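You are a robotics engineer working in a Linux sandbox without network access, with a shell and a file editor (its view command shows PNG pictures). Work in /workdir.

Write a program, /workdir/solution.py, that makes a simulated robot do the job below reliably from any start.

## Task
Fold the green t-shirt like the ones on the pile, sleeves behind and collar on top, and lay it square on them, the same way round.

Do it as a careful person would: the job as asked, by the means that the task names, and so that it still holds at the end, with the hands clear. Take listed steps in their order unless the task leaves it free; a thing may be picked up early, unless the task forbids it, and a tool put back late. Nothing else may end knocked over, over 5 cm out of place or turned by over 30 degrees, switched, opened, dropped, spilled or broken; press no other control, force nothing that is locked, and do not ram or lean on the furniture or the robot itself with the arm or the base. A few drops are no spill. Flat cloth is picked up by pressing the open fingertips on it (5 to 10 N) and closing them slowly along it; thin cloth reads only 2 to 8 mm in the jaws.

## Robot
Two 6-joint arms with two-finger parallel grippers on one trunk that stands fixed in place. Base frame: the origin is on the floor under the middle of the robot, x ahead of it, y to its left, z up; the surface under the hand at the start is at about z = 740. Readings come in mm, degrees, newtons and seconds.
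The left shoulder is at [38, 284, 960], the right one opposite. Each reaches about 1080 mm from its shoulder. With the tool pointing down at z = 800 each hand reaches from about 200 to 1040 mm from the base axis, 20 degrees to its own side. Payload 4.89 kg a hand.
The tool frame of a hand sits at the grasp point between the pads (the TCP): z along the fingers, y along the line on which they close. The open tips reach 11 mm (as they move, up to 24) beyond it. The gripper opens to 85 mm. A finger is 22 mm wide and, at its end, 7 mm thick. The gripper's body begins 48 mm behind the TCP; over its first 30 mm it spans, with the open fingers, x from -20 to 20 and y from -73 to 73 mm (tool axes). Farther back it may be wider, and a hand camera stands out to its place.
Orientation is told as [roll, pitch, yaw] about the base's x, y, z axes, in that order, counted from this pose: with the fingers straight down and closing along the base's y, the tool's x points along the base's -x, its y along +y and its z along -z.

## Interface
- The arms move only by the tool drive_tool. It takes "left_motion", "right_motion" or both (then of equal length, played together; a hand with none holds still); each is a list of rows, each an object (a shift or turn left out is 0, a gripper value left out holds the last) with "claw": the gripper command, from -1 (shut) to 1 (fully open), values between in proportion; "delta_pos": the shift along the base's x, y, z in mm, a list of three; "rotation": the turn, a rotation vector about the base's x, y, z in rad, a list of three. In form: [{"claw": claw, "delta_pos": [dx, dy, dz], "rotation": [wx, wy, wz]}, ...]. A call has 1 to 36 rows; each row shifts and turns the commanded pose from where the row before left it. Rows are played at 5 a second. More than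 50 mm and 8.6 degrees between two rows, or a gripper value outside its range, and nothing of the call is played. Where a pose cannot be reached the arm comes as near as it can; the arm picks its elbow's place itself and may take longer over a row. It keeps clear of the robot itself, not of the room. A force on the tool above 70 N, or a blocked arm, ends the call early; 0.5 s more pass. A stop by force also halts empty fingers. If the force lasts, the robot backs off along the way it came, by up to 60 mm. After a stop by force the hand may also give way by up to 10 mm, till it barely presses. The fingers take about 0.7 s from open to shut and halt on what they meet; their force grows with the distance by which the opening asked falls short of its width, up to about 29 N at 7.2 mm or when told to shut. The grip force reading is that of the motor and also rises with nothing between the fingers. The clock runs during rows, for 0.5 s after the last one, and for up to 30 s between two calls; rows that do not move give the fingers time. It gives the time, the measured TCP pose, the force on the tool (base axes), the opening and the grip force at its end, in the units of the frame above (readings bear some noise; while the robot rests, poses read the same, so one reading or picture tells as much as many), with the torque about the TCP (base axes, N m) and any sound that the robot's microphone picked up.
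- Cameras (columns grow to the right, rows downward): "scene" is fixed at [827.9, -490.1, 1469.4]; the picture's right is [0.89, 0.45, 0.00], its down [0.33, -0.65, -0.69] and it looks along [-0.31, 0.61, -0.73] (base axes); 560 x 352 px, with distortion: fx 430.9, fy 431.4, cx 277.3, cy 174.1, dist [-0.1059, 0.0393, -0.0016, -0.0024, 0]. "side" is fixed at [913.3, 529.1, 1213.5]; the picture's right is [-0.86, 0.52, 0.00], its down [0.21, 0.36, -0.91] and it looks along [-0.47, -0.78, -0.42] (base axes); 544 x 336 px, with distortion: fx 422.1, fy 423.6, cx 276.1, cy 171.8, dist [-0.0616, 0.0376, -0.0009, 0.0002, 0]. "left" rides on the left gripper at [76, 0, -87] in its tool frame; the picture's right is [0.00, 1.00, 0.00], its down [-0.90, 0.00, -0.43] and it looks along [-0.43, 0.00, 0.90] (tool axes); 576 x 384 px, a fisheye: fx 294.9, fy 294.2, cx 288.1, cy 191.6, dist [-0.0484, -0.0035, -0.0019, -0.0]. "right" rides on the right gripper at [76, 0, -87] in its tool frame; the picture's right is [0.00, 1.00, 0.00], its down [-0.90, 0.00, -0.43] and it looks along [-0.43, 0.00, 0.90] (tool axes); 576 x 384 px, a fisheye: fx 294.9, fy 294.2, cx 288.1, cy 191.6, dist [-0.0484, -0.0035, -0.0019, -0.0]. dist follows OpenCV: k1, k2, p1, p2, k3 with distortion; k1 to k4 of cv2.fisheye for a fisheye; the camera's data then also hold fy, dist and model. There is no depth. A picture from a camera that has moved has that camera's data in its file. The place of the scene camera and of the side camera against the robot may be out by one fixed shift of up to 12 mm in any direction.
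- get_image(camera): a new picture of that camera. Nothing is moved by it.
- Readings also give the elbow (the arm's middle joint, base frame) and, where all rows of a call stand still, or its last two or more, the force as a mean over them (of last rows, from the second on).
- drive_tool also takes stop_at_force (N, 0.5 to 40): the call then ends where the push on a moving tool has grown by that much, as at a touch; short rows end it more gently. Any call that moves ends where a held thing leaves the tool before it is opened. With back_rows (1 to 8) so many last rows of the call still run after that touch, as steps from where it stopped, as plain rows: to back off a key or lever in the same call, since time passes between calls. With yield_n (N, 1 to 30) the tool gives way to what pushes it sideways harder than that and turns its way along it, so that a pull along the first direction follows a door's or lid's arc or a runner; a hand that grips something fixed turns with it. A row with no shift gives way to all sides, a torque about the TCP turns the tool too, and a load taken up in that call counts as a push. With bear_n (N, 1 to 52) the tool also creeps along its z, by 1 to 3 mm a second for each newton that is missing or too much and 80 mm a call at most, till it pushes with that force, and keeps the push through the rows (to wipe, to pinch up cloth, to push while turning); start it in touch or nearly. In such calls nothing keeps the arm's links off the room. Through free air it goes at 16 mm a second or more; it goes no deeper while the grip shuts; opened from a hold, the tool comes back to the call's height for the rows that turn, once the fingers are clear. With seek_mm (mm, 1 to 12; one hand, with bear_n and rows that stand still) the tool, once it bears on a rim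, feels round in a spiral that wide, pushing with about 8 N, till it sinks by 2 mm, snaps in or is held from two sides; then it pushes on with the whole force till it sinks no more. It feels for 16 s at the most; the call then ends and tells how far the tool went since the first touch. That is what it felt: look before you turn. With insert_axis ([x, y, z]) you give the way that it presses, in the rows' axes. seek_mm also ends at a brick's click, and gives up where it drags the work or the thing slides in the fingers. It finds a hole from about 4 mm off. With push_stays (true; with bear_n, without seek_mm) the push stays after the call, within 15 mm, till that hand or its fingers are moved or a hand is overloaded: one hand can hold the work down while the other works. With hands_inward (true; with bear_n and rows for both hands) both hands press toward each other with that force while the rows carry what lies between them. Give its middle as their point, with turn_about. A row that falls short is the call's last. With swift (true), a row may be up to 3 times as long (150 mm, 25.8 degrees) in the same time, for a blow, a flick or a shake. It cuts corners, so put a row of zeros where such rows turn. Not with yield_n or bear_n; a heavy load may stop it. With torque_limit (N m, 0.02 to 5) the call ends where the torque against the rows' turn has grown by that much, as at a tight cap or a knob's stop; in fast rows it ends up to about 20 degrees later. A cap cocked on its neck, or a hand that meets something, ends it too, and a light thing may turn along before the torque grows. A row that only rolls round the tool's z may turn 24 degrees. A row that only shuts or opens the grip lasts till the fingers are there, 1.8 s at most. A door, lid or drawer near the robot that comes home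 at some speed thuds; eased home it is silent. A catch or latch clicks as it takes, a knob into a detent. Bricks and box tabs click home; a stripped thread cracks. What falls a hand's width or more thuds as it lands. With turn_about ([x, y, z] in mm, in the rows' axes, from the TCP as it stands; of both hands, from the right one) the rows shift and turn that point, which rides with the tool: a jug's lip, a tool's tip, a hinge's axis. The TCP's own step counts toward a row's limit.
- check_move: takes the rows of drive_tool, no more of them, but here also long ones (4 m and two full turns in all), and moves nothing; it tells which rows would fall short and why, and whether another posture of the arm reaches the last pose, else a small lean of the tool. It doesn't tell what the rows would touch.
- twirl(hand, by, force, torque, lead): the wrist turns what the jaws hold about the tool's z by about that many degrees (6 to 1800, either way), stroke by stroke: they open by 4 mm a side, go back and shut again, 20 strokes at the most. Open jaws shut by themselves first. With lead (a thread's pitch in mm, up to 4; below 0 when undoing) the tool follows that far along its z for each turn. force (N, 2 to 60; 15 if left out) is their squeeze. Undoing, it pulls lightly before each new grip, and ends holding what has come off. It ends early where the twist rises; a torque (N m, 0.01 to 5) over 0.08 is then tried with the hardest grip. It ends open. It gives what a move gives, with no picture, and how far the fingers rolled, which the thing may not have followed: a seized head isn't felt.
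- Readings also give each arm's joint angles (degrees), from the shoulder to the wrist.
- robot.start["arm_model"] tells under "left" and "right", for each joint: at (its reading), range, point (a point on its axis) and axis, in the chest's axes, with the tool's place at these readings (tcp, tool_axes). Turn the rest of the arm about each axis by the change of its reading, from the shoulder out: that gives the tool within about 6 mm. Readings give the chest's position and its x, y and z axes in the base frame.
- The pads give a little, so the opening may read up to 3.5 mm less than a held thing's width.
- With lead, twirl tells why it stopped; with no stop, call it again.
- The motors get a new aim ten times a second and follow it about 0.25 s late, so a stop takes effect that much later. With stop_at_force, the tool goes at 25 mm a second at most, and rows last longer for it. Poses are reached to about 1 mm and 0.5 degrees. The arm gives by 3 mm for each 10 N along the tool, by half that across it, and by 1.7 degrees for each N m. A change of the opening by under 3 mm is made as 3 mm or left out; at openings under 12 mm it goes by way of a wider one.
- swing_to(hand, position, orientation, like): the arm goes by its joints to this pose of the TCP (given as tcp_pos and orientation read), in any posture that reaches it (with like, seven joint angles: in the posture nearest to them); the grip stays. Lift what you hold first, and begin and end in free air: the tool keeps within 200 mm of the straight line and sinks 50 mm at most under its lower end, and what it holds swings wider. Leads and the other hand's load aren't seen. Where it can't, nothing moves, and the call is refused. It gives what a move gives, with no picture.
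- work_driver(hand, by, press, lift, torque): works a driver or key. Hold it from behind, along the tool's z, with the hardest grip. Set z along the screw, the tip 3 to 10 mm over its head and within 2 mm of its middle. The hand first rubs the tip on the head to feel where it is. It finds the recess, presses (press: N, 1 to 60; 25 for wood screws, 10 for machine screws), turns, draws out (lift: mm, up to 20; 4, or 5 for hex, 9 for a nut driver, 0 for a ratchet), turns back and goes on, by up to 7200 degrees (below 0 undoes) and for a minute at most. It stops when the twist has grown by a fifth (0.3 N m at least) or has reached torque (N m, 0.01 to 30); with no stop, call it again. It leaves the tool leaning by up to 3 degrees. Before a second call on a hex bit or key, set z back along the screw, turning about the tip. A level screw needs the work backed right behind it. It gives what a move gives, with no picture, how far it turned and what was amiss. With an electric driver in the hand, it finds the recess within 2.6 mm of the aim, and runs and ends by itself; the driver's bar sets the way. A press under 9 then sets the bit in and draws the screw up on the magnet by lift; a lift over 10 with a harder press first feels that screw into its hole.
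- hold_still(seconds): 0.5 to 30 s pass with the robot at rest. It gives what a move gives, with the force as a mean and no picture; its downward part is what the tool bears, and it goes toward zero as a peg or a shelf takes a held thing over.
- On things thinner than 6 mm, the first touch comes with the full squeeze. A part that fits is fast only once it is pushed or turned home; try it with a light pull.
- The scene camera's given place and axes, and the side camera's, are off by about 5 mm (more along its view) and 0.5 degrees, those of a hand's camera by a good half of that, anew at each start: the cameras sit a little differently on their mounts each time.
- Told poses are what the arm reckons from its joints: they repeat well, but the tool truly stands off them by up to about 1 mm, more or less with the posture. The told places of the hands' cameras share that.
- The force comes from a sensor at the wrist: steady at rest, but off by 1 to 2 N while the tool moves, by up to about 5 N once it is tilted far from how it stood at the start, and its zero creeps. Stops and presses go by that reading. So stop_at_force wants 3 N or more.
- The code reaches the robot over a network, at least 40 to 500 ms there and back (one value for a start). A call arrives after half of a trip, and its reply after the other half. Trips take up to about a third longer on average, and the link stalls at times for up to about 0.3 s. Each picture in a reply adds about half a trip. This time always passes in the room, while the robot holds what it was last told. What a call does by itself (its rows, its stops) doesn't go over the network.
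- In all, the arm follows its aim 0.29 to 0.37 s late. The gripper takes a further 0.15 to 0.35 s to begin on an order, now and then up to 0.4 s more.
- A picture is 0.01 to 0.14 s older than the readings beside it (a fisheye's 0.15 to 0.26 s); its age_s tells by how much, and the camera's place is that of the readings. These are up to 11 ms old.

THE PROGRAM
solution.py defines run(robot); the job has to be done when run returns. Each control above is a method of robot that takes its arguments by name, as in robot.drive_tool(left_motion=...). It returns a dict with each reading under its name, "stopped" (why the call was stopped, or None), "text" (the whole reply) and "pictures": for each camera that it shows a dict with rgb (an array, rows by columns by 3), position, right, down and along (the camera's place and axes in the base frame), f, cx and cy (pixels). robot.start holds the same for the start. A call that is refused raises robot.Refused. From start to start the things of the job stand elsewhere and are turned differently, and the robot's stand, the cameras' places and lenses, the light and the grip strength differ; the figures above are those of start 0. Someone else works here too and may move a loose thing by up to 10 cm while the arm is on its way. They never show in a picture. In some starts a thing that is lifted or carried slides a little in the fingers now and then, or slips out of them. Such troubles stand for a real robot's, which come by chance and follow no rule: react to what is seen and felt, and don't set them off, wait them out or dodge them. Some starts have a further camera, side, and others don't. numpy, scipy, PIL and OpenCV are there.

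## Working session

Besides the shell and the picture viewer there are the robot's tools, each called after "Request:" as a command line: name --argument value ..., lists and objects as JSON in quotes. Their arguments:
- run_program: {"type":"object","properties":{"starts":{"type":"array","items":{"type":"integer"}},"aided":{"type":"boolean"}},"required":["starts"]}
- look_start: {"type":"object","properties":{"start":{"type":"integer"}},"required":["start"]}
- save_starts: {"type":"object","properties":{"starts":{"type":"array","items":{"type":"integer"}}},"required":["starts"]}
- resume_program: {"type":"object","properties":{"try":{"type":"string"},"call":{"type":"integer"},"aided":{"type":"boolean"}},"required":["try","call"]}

Start 0 reads:
t: 0.0
left_tcp_pos: [589.4, 201.0, 1032.3]
left_orientation: [0.0, -0.1, 0.1]
left_wrist_force: [0.0, 0.0, 0.0]
left_ft_torque: [0.0, 0.0, 0.0]
left_finger_gap: 85.2
left_grasp_force: 0.0
left_joint angles: [9.0, 10.7, 0.0, 94.6, 105.4, 90.0, 9.0]
left_elbow: [136.0, 401.1, 1377.9]
right_tcp_pos: [624.6, -321.8, 1005.1]
right_orientation: [0.0, 0.0, 0.0]
right_wrist_force: [0.0, 0.0, 0.0]
right_ft_torque: [0.0, 0.0, 0.0]
right_finger_gap: 85.2
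right_grasp_force: 0.1
right_joint angles: [-3.7, 11.8, 0.0, 97.4, 109.2, 90.0, -3.7]
right_elbow: [146.9, -418.2, 1376.1]
chest position: [0.1, -0.1, 960.1]
chest axes: [[1.0, 0.0004, 0.0], [-0.0004, 1.0, 0.0], [0.0, 0.0, 1.0]]
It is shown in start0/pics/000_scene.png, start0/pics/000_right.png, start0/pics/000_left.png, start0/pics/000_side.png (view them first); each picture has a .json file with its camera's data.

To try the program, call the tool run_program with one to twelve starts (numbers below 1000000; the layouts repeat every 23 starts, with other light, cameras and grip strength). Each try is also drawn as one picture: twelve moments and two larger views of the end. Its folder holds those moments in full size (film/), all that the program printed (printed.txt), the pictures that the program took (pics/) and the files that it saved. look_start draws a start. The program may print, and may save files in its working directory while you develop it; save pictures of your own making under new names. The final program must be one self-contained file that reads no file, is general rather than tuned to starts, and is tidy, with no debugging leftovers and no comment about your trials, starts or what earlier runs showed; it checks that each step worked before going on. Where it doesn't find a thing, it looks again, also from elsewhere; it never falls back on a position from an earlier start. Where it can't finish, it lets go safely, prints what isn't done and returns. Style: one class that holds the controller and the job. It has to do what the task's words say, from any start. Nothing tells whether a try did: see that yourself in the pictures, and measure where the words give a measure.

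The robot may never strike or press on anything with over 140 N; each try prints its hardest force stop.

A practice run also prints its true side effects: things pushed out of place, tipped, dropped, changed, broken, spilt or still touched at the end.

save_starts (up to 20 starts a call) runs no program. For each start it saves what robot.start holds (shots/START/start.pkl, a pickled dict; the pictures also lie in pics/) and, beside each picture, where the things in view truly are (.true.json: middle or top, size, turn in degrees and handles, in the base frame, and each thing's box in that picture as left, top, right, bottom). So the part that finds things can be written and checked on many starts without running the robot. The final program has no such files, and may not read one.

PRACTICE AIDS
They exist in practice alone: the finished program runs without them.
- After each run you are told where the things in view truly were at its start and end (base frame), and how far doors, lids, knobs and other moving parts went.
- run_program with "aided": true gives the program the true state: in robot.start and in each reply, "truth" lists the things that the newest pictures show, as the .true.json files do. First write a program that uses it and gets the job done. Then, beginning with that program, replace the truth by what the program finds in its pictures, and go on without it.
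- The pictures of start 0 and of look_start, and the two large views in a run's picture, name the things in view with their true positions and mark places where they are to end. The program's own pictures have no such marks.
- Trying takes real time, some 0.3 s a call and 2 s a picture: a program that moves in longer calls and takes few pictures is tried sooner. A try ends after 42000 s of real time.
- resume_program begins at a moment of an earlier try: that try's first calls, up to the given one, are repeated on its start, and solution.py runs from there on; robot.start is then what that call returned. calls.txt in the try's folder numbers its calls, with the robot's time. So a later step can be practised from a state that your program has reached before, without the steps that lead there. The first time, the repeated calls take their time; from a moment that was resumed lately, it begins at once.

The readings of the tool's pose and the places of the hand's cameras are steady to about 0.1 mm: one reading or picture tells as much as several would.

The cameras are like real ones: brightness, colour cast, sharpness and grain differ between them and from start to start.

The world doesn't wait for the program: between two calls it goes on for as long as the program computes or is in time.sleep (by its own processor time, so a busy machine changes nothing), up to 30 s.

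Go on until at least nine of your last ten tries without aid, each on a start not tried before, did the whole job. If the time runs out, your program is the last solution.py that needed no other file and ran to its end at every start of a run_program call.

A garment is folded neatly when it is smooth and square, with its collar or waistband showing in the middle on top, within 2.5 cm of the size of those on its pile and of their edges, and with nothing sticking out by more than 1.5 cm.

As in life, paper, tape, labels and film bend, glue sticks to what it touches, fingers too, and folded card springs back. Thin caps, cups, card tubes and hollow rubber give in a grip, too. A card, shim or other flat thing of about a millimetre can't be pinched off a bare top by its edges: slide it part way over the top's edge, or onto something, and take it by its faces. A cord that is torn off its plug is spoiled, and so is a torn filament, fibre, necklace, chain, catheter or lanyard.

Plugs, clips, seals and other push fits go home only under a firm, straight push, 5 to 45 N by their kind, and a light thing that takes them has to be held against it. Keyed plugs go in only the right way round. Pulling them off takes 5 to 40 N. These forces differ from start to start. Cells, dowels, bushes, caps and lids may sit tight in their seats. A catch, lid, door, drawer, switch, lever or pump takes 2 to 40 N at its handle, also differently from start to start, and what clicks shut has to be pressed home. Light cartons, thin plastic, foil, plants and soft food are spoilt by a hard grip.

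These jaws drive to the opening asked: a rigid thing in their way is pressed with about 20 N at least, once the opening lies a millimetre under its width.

```bash
cd /workdir; ls -laR . | head -50; nproc; free -g; python3 -V; cat start0/pics/*.json
```

```text
.:
total 16
drwxr-xr-x  4 agent agent 4096 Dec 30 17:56 .
drwxr-xr-x 22 root  root  4096 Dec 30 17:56 ..
drwxr-xr-x  2 agent agent 4096 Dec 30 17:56 pics
drwxr-xr-x  3 agent agent 4096 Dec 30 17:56 start0

./pics:
total 8
drwxr-xr-x 2 agent agent 4096 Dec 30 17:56 .
drwxr-xr-x 4 agent agent 4096 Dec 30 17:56 ..

./start0:
total 12
drwxr-xr-x 3 agent agent 4096 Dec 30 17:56 .
drwxr-xr-x 4 agent agent 4096 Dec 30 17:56 ..
drwxr-xr-x 2 agent agent 4096 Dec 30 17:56 pics

./start0/pics:
total 1080
drwxr-xr-x 2 agent agent   4096 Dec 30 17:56 .
drwxr-xr-x 3 agent agent   4096 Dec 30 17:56 ..
-rw-r--r-- 1 agent agent    266 Jan  1  1970 000_left.json
-rw-r--r-- 1 agent agent 274138 Jan  1  1970 000_left.png
-rw-r--r-- 1 agent agent    271 Jan  1  1970 000_right.json
-rw-r--r-- 1 agent agent 267920 Jan  1  1970 000_right.png
-rw-r--r-- 1 agent agent    276 Jan  1  1970 000_scene.json
-rw-r--r-- 1 agent agent 250238 Jan  1  1970 000_scene.png
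-rw-r--r-- 1 agent agent    272 Jan  1  1970 000_side.json
-rw-r--r-- 1 agent agent 280054 Jan  1  1970 000_side.png
2
               total        used        free      shared  buff/cache   available
Mem:               3           0           3           0           0           3
Swap:              0           0           0
Python 3.13.15
{"position": [512.6, 201.5, 1117.7], "right": [-0.0019, 1.0, 0.0], "down": [0.9023, 0.0017, 0.4312], "along": [0.4312, 0.0008, -0.9023], "f": 294.9, "cx": 288.1, "cy": 191.6, "fy": 294.2, "dist": [-0.0484, -0.0035, -0.0019, -0.0], "model": "fisheye", "age_s": 0.214}{"position": [548.9, -320.6, 1092.0], "right": [-0.0016, 1.0, -0.0001], "down": [0.9026, 0.0015, 0.4304], "along": [0.4304, 0.0007, -0.9026], "f": 294.9, "cx": 288.1, "cy": 191.6, "fy": 294.2, "dist": [-0.0484, -0.0035, -0.0019, -0.0], "model": "fisheye", "age_s": 0.206}{"position": [827.9, -490.1, 1469.4], "right": [0.8929, 0.4503, 0.0], "down": [0.3278, -0.6499, -0.6857], "along": [-0.3088, 0.6123, -0.7278], "f": 430.9, "cx": 277.3, "cy": 174.1, "fy": 431.4, "dist": [-0.1059, 0.0393, -0.0016, -0.0024, 0], "model": "radial", "age_s": 0.075}{"position": [913.3, 529.1, 1213.5], "right": [-0.857, 0.5153, 0.0], "down": [0.2148, 0.3572, -0.909], "along": [-0.4684, -0.779, -0.4168], "f": 422.1, "cx": 276.1, "cy": 171.8, "fy": 423.6, "dist": [-0.0616, 0.0376, -0.0009, 0.0002, 0], "model": "radial", "age_s": 0.094}
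```

View /workdir/start0/pics/000_scene.png

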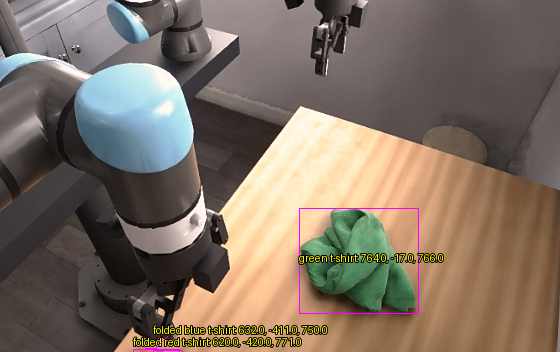

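View /workdir/start0/pics/000_side.png

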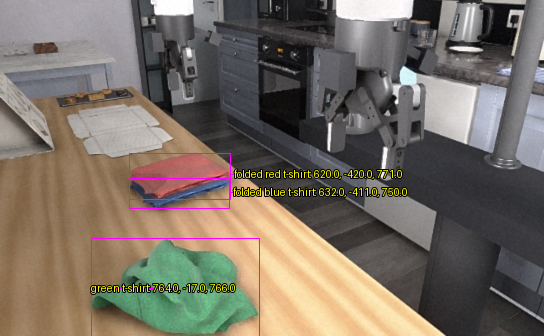

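View /workdir/start0/pics/000_left.png

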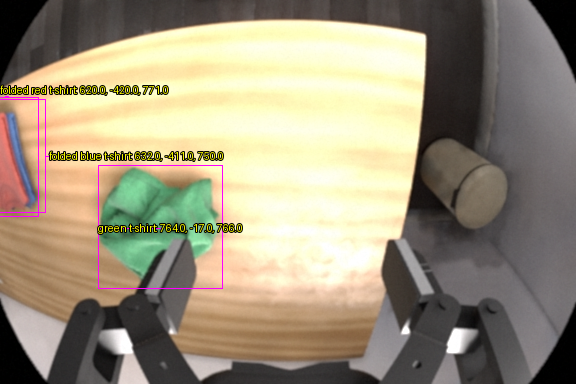

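View /workdir/start0/pics/000_right.png

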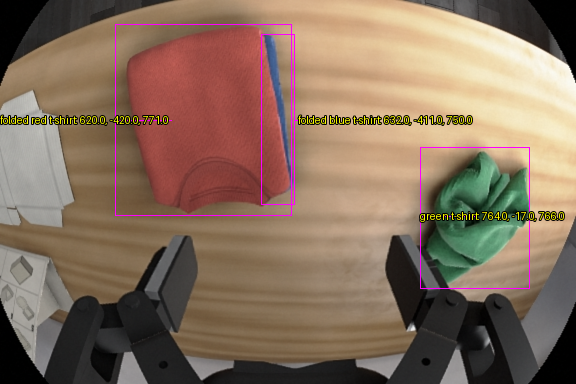

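Request:
save_starts --starts '[0,1,2,3,4,5,6,7,8,9,10,11,12,13,14,15,16,17,18,19]'

```text
shots/0: start.pkl, pics/000_scene.true.json, pics/000_right.true.json, pics/000_left.true.json, pics/000_side.true.json
shots/1: start.pkl, pics/000_scene.true.json, pics/000_right.true.json, pics/000_left.true.json, pics/000_side.true.json
shots/2: start.pkl, pics/000_scene.true.json, pics/000_right.true.json, pics/000_left.true.json, pics/000_side.true.json
shots/3: start.pkl, pics/000_scene.true.json, pics/000_right.true.json, pics/000_left.true.json, pics/000_side.true.json
shots/4: start.pkl, pics/000_scene.true.json, pics/000_right.true.json, pics/000_left.true.json, pics/000_side.true.json
shots/5: start.pkl, pics/000_scene.true.json, pics/000_right.true.json, pics/000_left.true.json, pics/000_side.true.json
shots/6: start.pkl, pics/000_scene.true.json, pics/000_right.true.json, pics/000_left.true.json, pics/000_side.true.json
shots/7: start.pkl, pics/000_scene.true.json, pics/000_right.true.json, pics/000_left.true.json, pics/000_side.true.json
shots/8: start.pkl, pics/000_scene.true.json, pics/000_right.true.json, pics/000_left.true.json, pics/000_side.true.json
shots/9: start.pkl, pics/000_scene.true.json, pics/000_right.true.json, pics/000_left.true.json, pics/000_side.true.json
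shots/10: start.pkl, pics/000_scene.true.json, pics/000_right.true.json, pics/000_left.true.json, pics/000_side.true.json
shots/11: start.pkl, pics/000_scene.true.json, pics/000_right.true.json, pics/000_left.true.json, pics/000_side.true.json
shots/12: start.pkl, pics/000_scene.true.json, pics/000_right.true.json, pics/000_left.true.json, pics/000_side.true.json
shots/13: start.pkl, pics/000_scene.true.json, pics/000_right.true.json, pics/000_left.true.json, pics/000_side.true.json
shots/14: start.pkl, pics/000_scene.true.json, pics/000_right.true.json, pics/000_left.true.json, pics/000_side.true.json
shots/15: start.pkl, pics/000_scene.true.json, pics/000_right.true.json, pics/000_left.true.json, pics/000_side.true.json
shots/16: start.pkl, pics/000_scene.true.json, pics/000_right.true.json, pics/000_left.true.json, pics/000_side.true.json
shots/17: start.pkl, pics/000_scene.true.json, pics/000_right.true.json, pics/000_left.true.json, pics/000_side.true.json
shots/18: start.pkl, pics/000_scene.true.json, pics/000_right.true.json, pics/000_left.true.json, pics/000_side.true.json
shots/19: start.pkl, pics/000_scene.true.json, pics/000_right.true.json, pics/000_left.true.json, pics/000_side.true.json
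```

```bash
cd /workdir; ls; pip list 2>/dev/null; which gcc g++ cc clang
```

```text
pics
shots
start0which: no gcc in (/usr/local/sbin:/usr/local/bin:/usr/sbin:/usr/bin:/sbin:/bin)
which: no g++ in (/usr/local/sbin:/usr/local/bin:/usr/sbin:/usr/bin:/sbin:/bin)
which: no cc in (/usr/local/sbin:/usr/local/bin:/usr/sbin:/usr/bin:/sbin:/bin)
which: no clang in (/usr/local/sbin:/usr/local/bin:/usr/sbin:/usr/bin:/sbin:/bin)
```

Request:
save_starts --starts '[20,21,22,23,24,25]'

```text
shots/20: start.pkl, pics/000_scene.true.json, pics/000_right.true.json, pics/000_left.true.json, pics/000_side.true.json
shots/21: start.pkl, pics/000_scene.true.json, pics/000_right.true.json, pics/000_left.true.json, pics/000_side.true.json
shots/22: start.pkl, pics/000_scene.true.json, pics/000_right.true.json, pics/000_left.true.json, pics/000_side.true.json
shots/23: start.pkl, pics/000_scene.true.json, pics/000_right.true.json, pics/000_left.true.json, pics/000_side.true.json
shots/24: start.pkl, pics/000_scene.true.json, pics/000_right.true.json, pics/000_left.true.json, pics/000_side.true.json
shots/25: start.pkl, pics/000_scene.true.json, pics/000_right.true.json, pics/000_left.true.json, pics/000_side.true.json
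```

```bash
cd /workdir; python3 -c "
import pickle,numpy as np
d=pickle.load(open('shots/1/start.pkl','rb'))
for k,v in d.items():
    if k=='pictures':
        for c,p in v.items(): print(c,{a:(b if a!='rgb' else b.shape) for a,b in p.items()})
    else: print(k,':',v)
"; cat shots/1/pics/*.true.json; ls shots/1/pics; python3 -c "
import importlib.metadata as m
for d in m.distributions(): print(d.metadata['Name'],d.version)"
```

```text
stopped : None
text : t: 0.0
left_tcp_pos: [533.1, 171.4, 1065.8]
left_orientation: [0.0, 0.1, -0.1]
left_wrist_force: [0.0, 0.0, 0.0]
left_ft_torque: [0.0, 0.0, 0.0]
left_finger_gap: 85.3
left_grasp_force: 0.1
left_joint angles: [13.2, 4.4, 0.0, 96.7, 101.1, 90.0, 13.1]
left_elbow: [90.0, 405.9, 1383.9]
right_tcp_pos: [595.9, -254.8, 1019.7]
right_orientation: [0.0, 0.0, 0.0]
right_wrist_force: [0.0, 0.0, 0.0]
right_ft_torque: [0.0, 0.0, 0.0]
right_finger_gap: 85.3
right_grasp_force: 0.1
right_joint angles: [3.3, 9.5, 0.0, 97.9, 107.5, 90.0, 3.3]
right_elbow: [130.0, -409.0, 1379.0]
chest position: [0.1, 0.1, 960.0]
chest axes: [[1.0, 0.0, 0.0], [0.0, 1.0, 0.0], [0.0, 0.0, 1.0]]
t : 0.0
left_tcp_pos : [533.1, 171.4, 1065.8]
left_orientation : [0.0, 0.1, -0.1]
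left_wrist_force : [0.0, 0.0, 0.0]
left_ft_torque : [0.0, 0.0, 0.0]
left_finger_gap : 85.3
left_grasp_force : 0.1
left_joint angles : [13.2, 4.4, 0.0, 96.7, 101.1, 90.0, 13.1]
left_elbow : [90.0, 405.9, 1383.9]
right_tcp_pos : [595.9, -254.8, 1019.7]
right_orientation : [0.0, 0.0, 0.0]
right_wrist_force : [0.0, 0.0, 0.0]
right_ft_torque : [0.0, 0.0, 0.0]
right_finger_gap : 85.3
right_grasp_force : 0.1
right_joint angles : [3.3, 9.5, 0.0, 97.9, 107.5, 90.0, 3.3]
right_elbow : [130.0, -409.0, 1379.0]
chest position : [0.1, 0.1, 960.0]
chest axes : [[1.0, 0.0, 0.0], [0.0, 1.0, 0.0], [0.0, 0.0, 1.0]]
scene {'position': array([ 955.3, -263.6, 1448.4]), 'right': array([0.4572, 0.8894, 0.    ]), 'down': array([ 0.66  , -0.3393, -0.6703]), 'along': array([-0.5962,  0.3065, -0.7421]), 'f': 430.9, 'cx': 277.3, 'cy': 174.1, 'fy': 431.4, 'dist': array([-0.1059,  0.0393, -0.0016, -0.0024,  0.    ]), 'model': 'radial', 'age_s': 0.08, 'rgb': (352, 560, 3)}
right {'position': array([ 519.1, -254.1, 1106.3]), 'right': array([0.e+00, 1.e+00, 3.e-04]), 'down': array([ 9.021e-01, -1.000e-04,  4.316e-01]), 'along': array([ 4.316e-01,  3.000e-04, -9.021e-01]), 'f': 294.9, 'cx': 288.1, 'cy': 191.6, 'fy': 294.2, 'dist': array([-0.0484, -0.0035, -0.0019, -0.    ]), 'model': 'fisheye', 'age_s': 0.244, 'rgb': (384, 576, 3)}
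left {'position': array([ 456.4,  171.5, 1151.7]), 'right': array([ 1.e-03,  1.e+00, -3.e-04]), 'down': array([ 9.027e-01, -8.000e-04,  4.304e-01]), 'along': array([ 4.304e-01, -6.000e-04, -9.027e-01]), 'f': 294.9, 'cx': 288.1, 'cy': 191.6, 'fy': 294.2, 'dist': array([-0.0484, -0.0035, -0.0019, -0.    ]), 'model': 'fisheye', 'age_s': 0.213, 'rgb': (384, 576, 3)}
side {'position': array([ 279.2, -657.3, 1043.4]), 'right': array([ 0.9026, -0.4305,  0.    ]), 'down': array([-0.0548, -0.115 , -0.9919]), 'along': array([ 0.427 ,  0.8952, -0.1274]), 'f': 422.1, 'cx': 276.1, 'cy': 171.8, 'fy': 423.6, 'dist': array([-0.0616,  0.0376, -0.0009,  0.0002,  0.    ]), 'model': 'radial', 'age_s': 0.096, 'rgb': (336, 544, 3)}
arm_model : {'left': {'at': [13.19, 4.45, 0.0, 96.71, 101.11, 89.96, 13.11], 'range': [[-170.0, 170.0], [-95.0, 112.0], [0.0, 0.0], [2.0, 164.0], [-66.0, 273.0], [-170.0, 170.0], [-175.0, 175.0]], 'point': [[60.0, 420.0, 0.0], [28.5, 285.6, 0.0], [28.5, 285.6, 0.0], [90.5, 405.7, 423.7], [464.9, 317.9, 347.9], [436.0, 194.2, 347.9], [533.2, 171.4, 247.8]], 'axis': [[0.0, 0.0, -1.0], [0.2282, 0.9736, 0.0], [0.0, 0.0, 0.0], [0.2282, 0.9736, 0.0], [-0.2282, -0.9736, 0.0], [0.9736, -0.2282, -0.0008], [0.0009, 0.0005, 1.0]], 'slides': [False, False, False, False, False, False, False], 'tcp': [533.1, 171.3, 105.8], 'tool_axes': [[-1.0, 0.0014, 0.0009], [0.0014, 1.0, -0.0005], [-0.0009, -0.0005, -1.0]]}, 'right': {'at': [3.31, 9.53, 0.0, 97.91, 107.45, 89.99, 3.32], 'range': [[-170.0, 170.0], [-95.0, 112.0], [0.0, 0.0], [2.0, 164.0], [-66.0, 273.0], [-170.0, 170.0], [-175.0, 175.0]], 'point': [[60.0, -420.0, 0.0], [52.0, -282.2, 0.0], [52.0, -282.2, 0.0], [129.9, -409.0, 419.1], [503.2, -387.4, 301.7], [495.9, -260.6, 301.7], [595.7, -254.8, 201.7]], 'axis': [[0.0, 0.0, 1.0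], [-0.0577, 0.9983, 0.0], [0.0, 0.0, 0.0], [-0.0577, 0.9983, 0.0], [0.0577, -0.9983, 0.0], [-0.9983, -0.0577, -0.0003], [0.0003, 0.0001, -1.0]], 'slides': [False, False, False, False, False, False, False], 'tcp': [595.8, -254.8, 59.6], 'tool_axes': [[-1.0, 0.0002, -0.0003], [0.0002, 1.0, 0.0001], [0.0003, 0.0001, -1.0]]}}
{"time_s": 0.0, "things": [{"name": "green t-shirt", "centre": [687.0, -9.0, 766.0], "corners": [[605.0, -67.0, 771.0], [757.0, -125.0, 747.0], [751.0, 86.0, 748.0], [590.0, 56.0, 745.0]], "top_z": 813.0, "own_corners": [[703.0, -21.0, 741.0], [686.0, 44.0, 741.0], [675.0, 85.0, 745.0], [730.0, -98.0, 741.0]], "lies_open": 0.24, "neck": [719.0, 101.0, 741.0], "box": [122, 150, 264, 259]}, {"name": "folded red t-shirt", "centre": [582.0, -309.0, 771.0], "size": [189.0, 229.0, 21.0], "yaw": -104.0, "tilt": 0, "foot_top_z": [761.0, 782.0], "box": [9, 88, 82, 218]}, {"name": "folded blue t-shirt", "centre": [591.0, -310.0, 750.0], "size": [189.0, 229.0, 21.0], "yaw": -107.0, "tilt": 0, "foot_top_z": [738.0, 762.0], "box": [21, 89, 87, 217]}]}{"time_s": 0.0, "things": [{"name": "green t-shirt", "centre": [687.0, -9.0, 766.0], "corners": [[605.0, -67.0, 771.0], [757.0, -125.0, 747.0], [751.0, 86.0, 748.0], [590.0, 56.0, 745.0]], "top_z": 813.0, "own_corners": [[703.0, -21.0, 741.0], [686.0, 44.0, 741.0], [675.0, 85.0, 745.0], [730.0, -98.0, 741.0]], "lies_open": 0.24, "neck": [719.0, 101.0, 741.0], "box": [371, 115, 506, 240]}, {"name": "folded red t-shirt", "centre": [582.0, -309.0, 771.0], "size": [189.0, 229.0, 21.0], "yaw": -104.0, "tilt": 0, "foot_top_z": [761.0, 782.0], "box": [166, 13, 340, 202]}, {"name": "folded blue t-shirt", "centre": [591.0, -310.0, 750.0], "size": [189.0, 229.0, 21.0], "yaw": -107.0, "tilt": 0, "foot_top_z": [738.0, 762.0], "box":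 [304, 53, 342, 174]}]}{"time_s": 0.0, "things": [{"name": "green t-shirt", "centre": [687.0, -9.0, 766.0], "corners": [[605.0, -67.0, 771.0], [757.0, -125.0, 747.0], [751.0, 86.0, 748.0], [590.0, 56.0, 745.0]], "top_z": 813.0, "own_corners": [[703.0, -21.0, 741.0], [686.0, 44.0, 741.0], [675.0, 85.0, 745.0], [730.0, -98.0, 741.0]], "lies_open": 0.24, "neck": [719.0, 101.0, 741.0], "box": [286, 235, 408, 355]}, {"name": "folded red t-shirt", "centre": [582.0, -309.0, 771.0], "size": [189.0, 229.0, 21.0], "yaw": -104.0, "tilt": 0, "foot_top_z": [761.0, 782.0], "box": [107, 246, 222, 360]}, {"name": "folded blue t-shirt", "centre": [591.0, -310.0, 750.0], "size": [189.0, 229.0, 21.0], "yaw": -107.0, "tilt": 0, "foot_top_z": [738.0, 762.0], "box": [203, 256, 226, 360]}]}{"time_s": 0.0, "things": [{"name": "green t-shirt", "centre": [687.0, -9.0, 766.0], "corners": [[605.0, -67.0, 771.0], [757.0, -125.0, 747.0], [751.0, 86.0, 748.0], [590.0, 56.0, 745.0]], "top_z": 813.0, "own_corners": [[703.0, -21.0, 741.0], [686.0, 44.0, 741.0], [675.0, 85.0, 745.0], [730.0, -98.0, 741.0]], "lies_open": 0.24, "neck": [719.0, 101.0, 741.0], "box": [268, 235, 401, 299]}, {"name": "folded red t-shirt", "centre": [582.0, -309.0, 771.0], "size": [189.0, 229.0, 21.0], "yaw": -104.0, "tilt": 0, "foot_top_z": [761.0, 782.0], "box": [288, 311, 461, 346]}, {"name": "folded blue t-shirt", "centre": [591.0, -310.0, 750.0], "size": [189.0, 229.0, 21.0], "yaw": -107.0, "tilt": 0, "foot_top_z": [738.0, 762.0]}]}000_left.json
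000_left.png
000_left.true.json
000_right.json
000_right.png
000_right.true.json
000_scene.json
000_scene.png
000_scene.true.json
000_side.json
000_side.png
000_side.true.json
opencv-python-headless 4.12.0.88
PyOpenGL 3.1.10
scipy 1.16.1
pillow 12.3.0
fsspec 2024.12.0
numpy 2.3.5
absl-py 2.2.2
glfw 2.10.0
mujoco 3.10.0
etils 1.12.0
typing_extensions 4.15.0
importlib_resources 6.4.4
zipp 3.21.0
```

```bash
cd /workdir; mkdir -p tmp; cat > tmp/m.py <<'E'
import pickle,json,numpy as np,cv2
rows=[]
for s in range(26):
    d=pickle.load(open(f'shots/{s}/start.pkl','rb'))
    th={}
    for c in ['scene','left','right','side']:
        try:
            for t in json.load(open(f'shots/{s}/pics/000_{c}.true.json'))['things']: th[t['name']]=t
        except Exception as e: pass
    print(s,list(d['pictures']),d['left_tcp_pos'],d['right_tcp_pos'])
    for n,t in th.items():
        print('   ',n,{k:v for k,v in t.items() if k not in('name','box','corners','tilt')})
    ims=[cv2.resize(d['pictures'][c]['rgb'][:,:,::-1],(432,288),interpolation=cv2.INTER_AREA) for c in ['scene','right','left','side']]
    im=np.hstack(ims).copy(); cv2.putText(im,str(s),(5,25),0,1,(0,255,255),2)
    rows.append(im)
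for i in range(0,26,5):
    cv2.imwrite(f'tmp/ov{i//5}.jpg',np.vstack(rows[i:i+5]))
E
python3 tmp/m.py
```

```text
0 ['scene', 'right', 'left', 'side'] [589.4, 201.0, 1032.3] [624.6, -321.8, 1005.1]
    green t-shirt {'centre': [764.0, -17.0, 766.0], 'top_z': 813.0, 'own_corners': [[783.0, -16.0, 741.0], [728.0, 22.0, 741.0], [693.0, 45.0, 745.0], [855.0, -56.0, 741.0]], 'lies_open': 0.24, 'neck': [715.0, 87.0, 741.0]}
    folded red t-shirt {'centre': [620.0, -420.0, 771.0], 'size': [189.0, 229.0, 21.0], 'yaw': -83.0, 'foot_top_z': [761.0, 782.0]}
    folded blue t-shirt {'centre': [632.0, -411.0, 750.0], 'size': [189.0, 229.0, 21.0], 'yaw': -86.0, 'foot_top_z': [738.0, 762.0]}
1 ['scene', 'right', 'left', 'side'] [533.1, 171.4, 1065.8] [595.9, -254.8, 1019.7]
    green t-shirt {'centre': [687.0, -9.0, 766.0], 'top_z': 813.0, 'own_corners': [[703.0, -21.0, 741.0], [686.0, 44.0, 741.0], [675.0, 85.0, 745.0], [730.0, -98.0, 741.0]], 'lies_open': 0.24, 'neck': [719.0, 101.0, 741.0]}
    folded red t-shirt {'centre': [582.0, -309.0, 771.0], 'size': [189.0, 229.0, 21.0], 'yaw': -104.0, 'foot_top_z': [761.0, 782.0]}
    folded blue t-shirt {'centre': [591.0, -310.0, 750.0], 'size': [189.0, 229.0, 21.0], 'yaw': -107.0, 'foot_top_z': [738.0, 762.0]}
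2 ['scene', 'right', 'left', 'side'] [594.8, 164.2, 1001.3] [569.5, -343.2, 1062.7]
    green t-shirt {'centre': [771.0, -96.0, 766.0], 'top_z': 813.0, 'own_corners': [[790.0, -100.0, 741.0], [748.0, -48.0, 741.0], [721.0, -15.0, 745.0], [847.0, -159.0, 741.0]], 'lies_open': 0.24, 'neck': [755.0, 18.0, 741.0]}
    folded red t-shirt {'centre': [764.0, -506.0, 771.0], 'size': [189.0, 229.0, 21.0], 'yaw': -105.0, 'foot_top_z': [761.0, 782.0]}
    folded blue t-shirt {'centre': [773.0, -506.0, 750.0], 'size': [189.0, 229.0, 21.0], 'yaw': -107.0, 'foot_top_z': [738.0, 762.0]}
3 ['scene', 'right', 'left', 'side'] [468.3, 485.5, 1059.8] [560.3, -17.7, 1051.1]
    green t-shirt {'centre': [758.0, 242.0, 766.0], 'top_z': 813.0, 'own_corners': [[775.0, 236.0, 741.0], [740.0, 293.0, 741.0], [718.0, 328.0, 745.0], [825.0, 170.0, 741.0]], 'lies_open': 0.24, 'neck': [755.0, 357.0, 741.0]}
    folded red t-shirt {'centre': [804.0, -118.0, 771.0], 'size': [189.0, 229.0, 21.0], 'yaw': -83.0, 'foot_top_z': [761.0, 782.0]}
    folded blue t-shirt {'centre': [816.0, -109.0, 750.0], 'size': [189.0, 229.0, 21.0], 'yaw': -86.0, 'foot_top_z': [738.0, 762.0]}
4 ['scene', 'right', 'left', 'side'] [655.6, 398.5, 1032.7] [646.4, -171.2, 1011.2]
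    green t-shirt {'centre': [498.0, 144.0, 766.0], 'top_z': 813.0, 'own_corners': [[516.0, 140.0, 741.0], [473.0, 191.0, 741.0], [446.0, 223.0, 745.0], [575.0, 82.0, 741.0]], 'lies_open': 0.24, 'neck': [478.0, 257.0, 741.0]}
    folded red t-shirt {'centre': [490.0, -348.0, 771.0], 'size': [189.0, 229.0, 21.0], 'yaw': -96.0, 'foot_top_z': [761.0, 782.0]}
    folded blue t-shirt {'centre': [500.0, -351.0, 750.0], 'size': [189.0, 229.0, 21.0], 'yaw': -99.0, 'foot_top_z': [738.0, 762.0]}
5 ['scene', 'right', 'left', 'side'] [528.2, 187.0, 1066.6] [673.0, -388.6, 1070.4]
    green t-shirt {'centre': [801.0, -78.0, 766.0], 'top_z': 813.0, 'own_corners': [[817.0, -88.0, 741.0], [795.0, -25.0, 741.0], [780.0, 14.0, 745.0], [852.0, -163.0, 741.0]], 'lies_open': 0.24, 'neck': [822.0, 35.0, 741.0]}
    folded red t-shirt {'centre': [750.0, -385.0, 771.0], 'size': [189.0, 229.0, 21.0], 'yaw': -102.0, 'foot_top_z': [761.0, 782.0]}
    folded blue t-shirt {'centre': [760.0, -386.0, 750.0], 'size': [189.0, 229.0, 21.0], 'yaw': -105.0, 'foot_top_z': [738.0, 762.0]}
6 ['scene', 'right', 'left', 'side'] [540.0, 150.0, 1071.7] [657.4, -367.9, 1028.5]
    green t-shirt {'centre': [737.0, -37.0, 766.0], 'top_z': 813.0, 'own_corners': [[754.0, -44.0, 741.0], [722.0, 14.0, 741.0], [701.0, 51.0, 745.0], [801.0, -112.0, 741.0]], 'lies_open': 0.24, 'neck': [740.0, 78.0, 741.0]}
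    folded red t-shirt {'centre': [808.0, -502.0, 771.0], 'size': [189.0, 229.0, 21.0], 'yaw': -64.0, 'foot_top_z': [761.0, 782.0]}
    folded blue t-shirt {'centre': [815.0, -497.0, 750.0], 'size': [189.0, 229.0, 21.0], 'yaw': -67.0, 'foot_top_z': [738.0, 762.0]}
7 ['scene', 'right', 'left', 'side'] [660.5, 286.8, 1065.4] [563.2, -320.4, 1079.5]
    green t-shirt {'centre': [780.0, -71.0, 766.0], 'top_z': 813.0, 'own_corners': [[794.0, -84.0, 741.0], [785.0, -18.0, 741.0], [779.0, 24.0, 745.0], [812.0, -165.0, 741.0]], 'lies_open': 0.24, 'neck': [825.0, 35.0, 741.0]}
    folded red t-shirt {'centre': [722.0, -378.0, 771.0], 'size': [189.0, 229.0, 21.0], 'yaw': -101.0, 'foot_top_z': [761.0, 782.0]}
    folded blue t-shirt {'centre': [732.0, -380.0, 750.0], 'size': [189.0, 229.0, 21.0], 'yaw': -103.0, 'foot_top_z': [738.0, 762.0]}
8 ['scene', 'right', 'left', 'side'] [633.8, 359.3, 1017.1] [637.4, -238.9, 1073.9]
    green t-shirt {'centre': [707.0, 47.0, 766.0], 'top_z': 813.0, 'own_corners': [[721.0, 34.0, 741.0], [713.0, 101.0, 741.0], [707.0, 142.0, 745.0], [738.0, -46.0, 741.0]], 'lies_open': 0.24, 'neck': [753.0, 153.0, 741.0]}
    folded red t-shirt {'centre': [790.0, -412.0, 771.0], 'size': [189.0, 229.0, 21.0], 'yaw': -77.0, 'foot_top_z': [761.0, 782.0]}
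    folded blue t-shirt {'centre': [800.0, -400.0, 750.0], 'size': [189.0, 229.0, 21.0], 'yaw': -80.0, 'foot_top_z': [738.0, 762.0]}
9 ['scene', 'right', 'left', 'side'] [491.0, 270.7, 1057.2] [540.7, -270.9, 1082.6]
    green t-shirt {'centre': [761.0, 63.0, 766.0], 'top_z': 813.0, 'own_corners': [[780.0, 65.0, 741.0], [726.0, 103.0, 741.0], [691.0, 127.0, 745.0], [852.0, 23.0, 741.0]], 'lies_open': 0.24, 'neck': [714.0, 168.0, 741.0]}
    folded red t-shirt {'centre': [775.0, -289.0, 771.0], 'size': [189.0, 229.0, 21.0], 'yaw': -60.0, 'foot_top_z': [761.0, 782.0]}
    folded blue t-shirt {'centre': [781.0, -284.0, 750.0], 'size': [189.0, 229.0, 21.0], 'yaw': -62.0, 'foot_top_z': [738.0, 762.0]}
10 ['scene', 'right', 'left', 'side'] [528.8, 187.1, 1004.9] [663.7, -277.7, 1080.1]
    green t-shirt {'centre': [747.0, 74.0, 766.0], 'top_z': 813.0, 'own_corners': [[763.0, 64.0, 741.0], [740.0, 127.0, 741.0], [725.0, 166.0, 745.0], [799.0, -10.0, 741.0]], 'lies_open': 0.24, 'neck': [767.0, 187.0, 741.0]}
    folded red t-shirt {'centre': [642.0, -418.0, 771.0], 'size': [189.0, 229.0, 21.0], 'yaw': -81.0, 'foot_top_z': [761.0, 782.0]}
    folded blue t-shirt {'centre': [653.0, -407.0, 750.0], 'size': [189.0, 229.0, 21.0], 'yaw': -84.0, 'foot_top_z': [738.0, 762.0]}
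11 ['scene', 'right', 'left', 'side'] [638.8, 425.4, 1061.6] [537.6, -161.0, 1043.4]
    green t-shirt {'centre': [512.0, 104.0, 766.0], 'top_z': 813.0, 'own_corners': [[531.0, 104.0, 741.0], [478.0, 145.0, 741.0], [444.0, 170.0, 745.0], [601.0, 61.0, 741.0]], 'lies_open': 0.24, 'neck': [468.0, 210.0, 741.0]}
    folded red t-shirt {'centre': [373.0, -338.0, 771.0], 'size': [189.0, 229.0, 21.0], 'yaw': -103.0, 'foot_top_z': [761.0, 782.0]}
    folded blue t-shirt {'centre': [383.0, -339.0, 750.0], 'size': [189.0, 229.0, 21.0], 'yaw': -106.0, 'foot_top_z': [738.0, 762.0]}
12 ['scene', 'right', 'left', 'side'] [608.7, 340.6, 1060.9] [611.3, -257.4, 1033.2]
    green t-shirt {'centre': [823.0, -26.0, 766.0], 'top_z': 813.0, 'own_corners': [[839.0, -37.0, 741.0], [820.0, 27.0, 741.0], [807.0, 67.0, 745.0], [869.0, -114.0, 741.0]], 'lies_open': 0.24, 'neck': [851.0, 85.0, 741.0]}
    folded red t-shirt {'centre': [822.0, -339.0, 771.0], 'size': [189.0, 229.0, 21.0], 'yaw': -116.0, 'foot_top_z': [761.0, 782.0]}
    folded blue t-shirt {'centre': [831.0, -335.0, 750.0], 'size': [189.0, 229.0, 21.0], 'yaw': -119.0, 'foot_top_z': [738.0, 762.0]}
13 ['scene', 'right', 'left', 'side'] [640.9, 187.3, 1066.6] [510.5, -231.0, 1051.6]
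    green t-shirt {'centre': [746.0, -29.0, 766.0], 'top_z': 813.0, 'own_corners': [[765.0, -33.0, 741.0], [723.0, 19.0, 741.0], [697.0, 52.0, 745.0], [822.0, -93.0, 741.0]], 'lies_open': 0.24, 'neck': [730.0, 85.0, 741.0]}
    folded red t-shirt {'centre': [721.0, -354.0, 771.0], 'size': [189.0, 229.0, 21.0], 'yaw': -115.0, 'foot_top_z': [761.0, 782.0]}
    folded blue t-shirt {'centre': [730.0, -350.0, 750.0], 'size': [189.0, 229.0, 21.0], 'yaw': -117.0, 'foot_top_z': [738.0, 762.0]}
14 ['scene', 'right', 'left', 'side'] [626.5, 112.6, 1044.5] [503.5, -245.7, 1045.4]
    green t-shirt {'centre': [499.0, -75.0, 766.0], 'top_z': 813.0, 'own_corners': [[514.0, -87.0, 741.0], [497.0, -22.0, 741.0], [485.0, 19.0, 745.0], [543.0, -164.0, 741.0]], 'lies_open': 0.24, 'neck': [529.0, 35.0, 741.0]}
    folded red t-shirt {'centre': [473.0, -546.0, 771.0], 'size': [189.0, 229.0, 21.0], 'yaw': -67.0, 'foot_top_z': [761.0, 782.0]}
    folded blue t-shirt {'centre': [481.0, -539.0, 750.0], 'size': [189.0, 229.0, 21.0], 'yaw': -69.0, 'foot_top_z': [738.0, 762.0]}
15 ['scene', 'right', 'left', 'side'] [525.4, 195.6, 1063.3] [604.4, -361.5, 999.3]
    green t-shirt {'centre': [535.0, -119.0, 766.0], 'top_z': 813.0, 'own_corners': [[554.0, -124.0, 741.0], [513.0, -71.0, 741.0], [487.0, -37.0, 745.0], [610.0, -184.0, 741.0]], 'lies_open': 0.24, 'neck': [521.0, -5.0, 741.0]}
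    folded red t-shirt {'centre': [488.0, -490.0, 771.0], 'size': [189.0, 229.0, 21.0], 'yaw': -117.0, 'foot_top_z': [761.0, 782.0]}
    folded blue t-shirt {'centre': [497.0, -486.0, 750.0], 'size': [189.0, 229.0, 21.0], 'yaw': -119.0, 'foot_top_z': [738.0, 762.0]}
16 ['scene', 'right', 'left', 'side'] [600.2, 284.5, 1031.4] [505.2, -243.0, 1103.5]
    green t-shirt {'centre': [744.0, -60.0, 766.0], 'top_z': 813.0, 'own_corners': [[762.0, -65.0, 741.0], [722.0, -11.0, 741.0], [697.0, 22.0, 745.0], [817.0, -126.0, 741.0]], 'lies_open': 0.24, 'neck': [731.0, 54.0, 741.0]}
    folded red t-shirt {'centre': [613.0, -367.0, 771.0], 'size': [189.0, 229.0, 21.0], 'yaw': -107.0, 'foot_top_z': [761.0, 782.0]}
    folded blue t-shirt {'centre': [622.0, -365.0, 750.0], 'size': [189.0, 229.0, 21.0], 'yaw': -110.0, 'foot_top_z': [738.0, 762.0]}
17 ['scene', 'right', 'left', 'side'] [531.3, 179.1, 1091.8] [552.4, -317.4, 996.9]
    green t-shirt {'centre': [615.0, -71.0, 766.0], 'top_z': 813.0, 'own_corners': [[632.0, -77.0, 741.0], [597.0, -20.0, 741.0], [575.0, 16.0, 745.0], [682.0, -143.0, 741.0]], 'lies_open': 0.24, 'neck': [612.0, 44.0, 741.0]}
    folded red t-shirt {'centre': [494.0, -376.0, 771.0], 'size': [189.0, 229.0, 21.0], 'yaw': -65.0, 'foot_top_z': [761.0, 782.0]}
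    folded blue t-shirt {'centre': [502.0, -370.0, 750.0], 'size': [189.0, 229.0, 21.0], 'yaw': -68.0, 'foot_top_z': [738.0, 762.0]}
18 ['scene', 'right', 'left', 'side'] [679.1, 219.9, 1024.9] [655.6, -313.5, 1028.3]
    green t-shirt {'centre': [506.0, -83.0, 766.0], 'top_z': 813.0, 'own_corners': [[525.0, -87.0, 741.0], [483.0, -35.0, 741.0], [457.0, -2.0, 745.0], [582.0, -146.0, 741.0]], 'lies_open': 0.24, 'neck': [490.0, 31.0, 741.0]}
    folded red t-shirt {'centre': [531.0, -366.0, 771.0], 'size': [189.0, 229.0, 21.0], 'yaw': -87.0, 'foot_top_z': [761.0, 782.0]}
    folded blue t-shirt {'centre': [542.0, -360.0, 750.0], 'size': [189.0, 229.0, 21.0], 'yaw': -89.0, 'foot_top_z': [738.0, 762.0]}
19 ['scene', 'right', 'left', 'side'] [691.4, 354.4, 996.2] [540.3, -149.1, 1042.1]
    green t-shirt {'centre': [720.0, 63.0, 766.0], 'top_z': 813.0, 'own_corners': [[739.0, 60.0, 741.0], [694.0, 109.0, 741.0], [665.0, 140.0, 745.0], [800.0, 5.0, 741.0]], 'lies_open': 0.24, 'neck': [696.0, 175.0, 741.0]}
    folded red t-shirt {'centre': [730.0, -425.0, 771.0], 'size': [189.0, 229.0, 21.0], 'yaw': -87.0, 'foot_top_z': [761.0, 782.0]}
    folded blue t-shirt {'centre': [741.0, -420.0, 750.0], 'size': [189.0, 229.0, 21.0], 'yaw': -90.0, 'foot_top_z': [738.0, 762.0]}
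20 ['scene', 'right', 'left', 'side'] [449.2, 480.5, 1038.8] [468.5, 72.5, 1022.3]
    green t-shirt {'centre': [583.0, 400.0, 766.0], 'top_z': 813.0, 'own_corners': [[599.0, 388.0, 741.0], [582.0, 453.0, 741.0], [571.0, 494.0, 745.0], [626.0, 310.0, 741.0]], 'lies_open': 0.24, 'neck': [615.0, 510.0, 741.0]}
    folded red t-shirt {'centre': [590.0, 20.0, 771.0], 'size': [189.0, 229.0, 21.0], 'yaw': -75.0, 'foot_top_z': [761.0, 782.0]}
    folded blue t-shirt {'centre': [599.0, 33.0, 750.0], 'size': [189.0, 229.0, 21.0], 'yaw': -78.0, 'foot_top_z': [738.0, 762.0]}
21 ['scene', 'right', 'left', 'side'] [695.5, 230.5, 1021.9] [666.3, -369.2, 1055.7]
    green t-shirt {'centre': [517.0, -80.0, 766.0], 'top_z': 813.0, 'own_corners': [[534.0, -88.0, 741.0], [502.0, -29.0, 741.0], [482.0, 8.0, 745.0], [580.0, -156.0, 741.0]], 'lies_open': 0.24, 'neck': [521.0, 35.0, 741.0]}
    folded red t-shirt {'centre': [547.0, -320.0, 771.0], 'size': [189.0, 229.0, 21.0], 'yaw': -84.0, 'foot_top_z': [761.0, 782.0]}
    folded blue t-shirt {'centre': [558.0, -312.0, 750.0], 'size': [189.0, 229.0, 21.0], 'yaw': -87.0, 'foot_top_z': [738.0, 762.0]}
22 ['scene', 'right', 'left', 'side'] [685.3, 213.3, 1010.7] [572.2, -242.0, 1041.4]
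    green t-shirt {'centre': [481.0, -69.0, 766.0], 'top_z': 813.0, 'own_corners': [[497.0, -79.0, 741.0], [476.0, -16.0, 741.0], [462.0, 24.0, 745.0], [530.0, -155.0, 741.0]], 'lies_open': 0.24, 'neck': [504.0, 43.0, 741.0]}
    folded red t-shirt {'centre': [483.0, -488.0, 771.0], 'size': [189.0, 229.0, 21.0], 'yaw': -121.0, 'foot_top_z': [761.0, 782.0]}
    folded blue t-shirt {'centre': [491.0, -485.0, 750.0], 'size': [189.0, 229.0, 21.0], 'yaw': -124.0, 'foot_top_z': [738.0, 762.0]}
23 ['scene', 'right', 'left', 'side'] [539.8, 152.4, 1076.5] [659.3, -245.5, 1018.0]
    green t-shirt {'centre': [764.0, -18.0, 766.0], 'top_z': 813.0, 'own_corners': [[783.0, -16.0, 741.0], [728.0, 22.0, 741.0], [693.0, 45.0, 745.0], [855.0, -56.0, 741.0]], 'lies_open': 0.24, 'neck': [715.0, 86.0, 741.0]}
    folded red t-shirt {'centre': [620.0, -420.0, 771.0], 'size': [189.0, 229.0, 21.0], 'yaw': -83.0, 'foot_top_z': [761.0, 782.0]}
    folded blue t-shirt {'centre': [632.0, -411.0, 750.0], 'size': [189.0, 229.0, 21.0], 'yaw': -86.0, 'foot_top_z': [738.0, 762.0]}
24 ['scene', 'right', 'left', 'side'] [572.8, 188.2, 1070.2] [620.3, -221.1, 1103.7]
    green t-shirt {'centre': [687.0, -9.0, 766.0], 'top_z': 813.0, 'own_corners': [[703.0, -21.0, 741.0], [686.0, 44.0, 741.0], [675.0, 85.0, 745.0], [730.0, -98.0, 741.0]], 'lies_open': 0.24, 'neck': [719.0, 101.0, 741.0]}
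    folded red t-shirt {'centre': [582.0, -309.0, 771.0], 'size': [189.0, 229.0, 21.0], 'yaw': -104.0, 'foot_top_z': [761.0, 782.0]}
    folded blue t-shirt {'centre': [591.0, -310.0, 750.0], 'size': [189.0, 229.0, 21.0], 'yaw': -107.0, 'foot_top_z': [738.0, 762.0]}
25 ['scene', 'right', 'left', 'side'] [550.1, 107.6, 1089.9] [499.6, -368.6, 1022.3]
    green t-shirt {'centre': [771.0, -96.0, 766.0], 'top_z': 813.0, 'own_corners': [[790.0, -100.0, 741.0], [748.0, -48.0, 741.0], [721.0, -15.0, 745.0], [847.0, -159.0, 741.0]], 'lies_open': 0.24, 'neck': [755.0, 18.0, 741.0]}
    folded red t-shirt {'centre': [764.0, -506.0, 771.0], 'size': [189.0, 229.0, 21.0], 'yaw': -105.0, 'foot_top_z': [761.0, 782.0]}
    folded blue t-shirt {'centre': [773.0, -506.0, 750.0], 'size': [189.0, 229.0, 21.0], 'yaw': -107.0, 'foot_top_z': [738.0, 762.0]}
```

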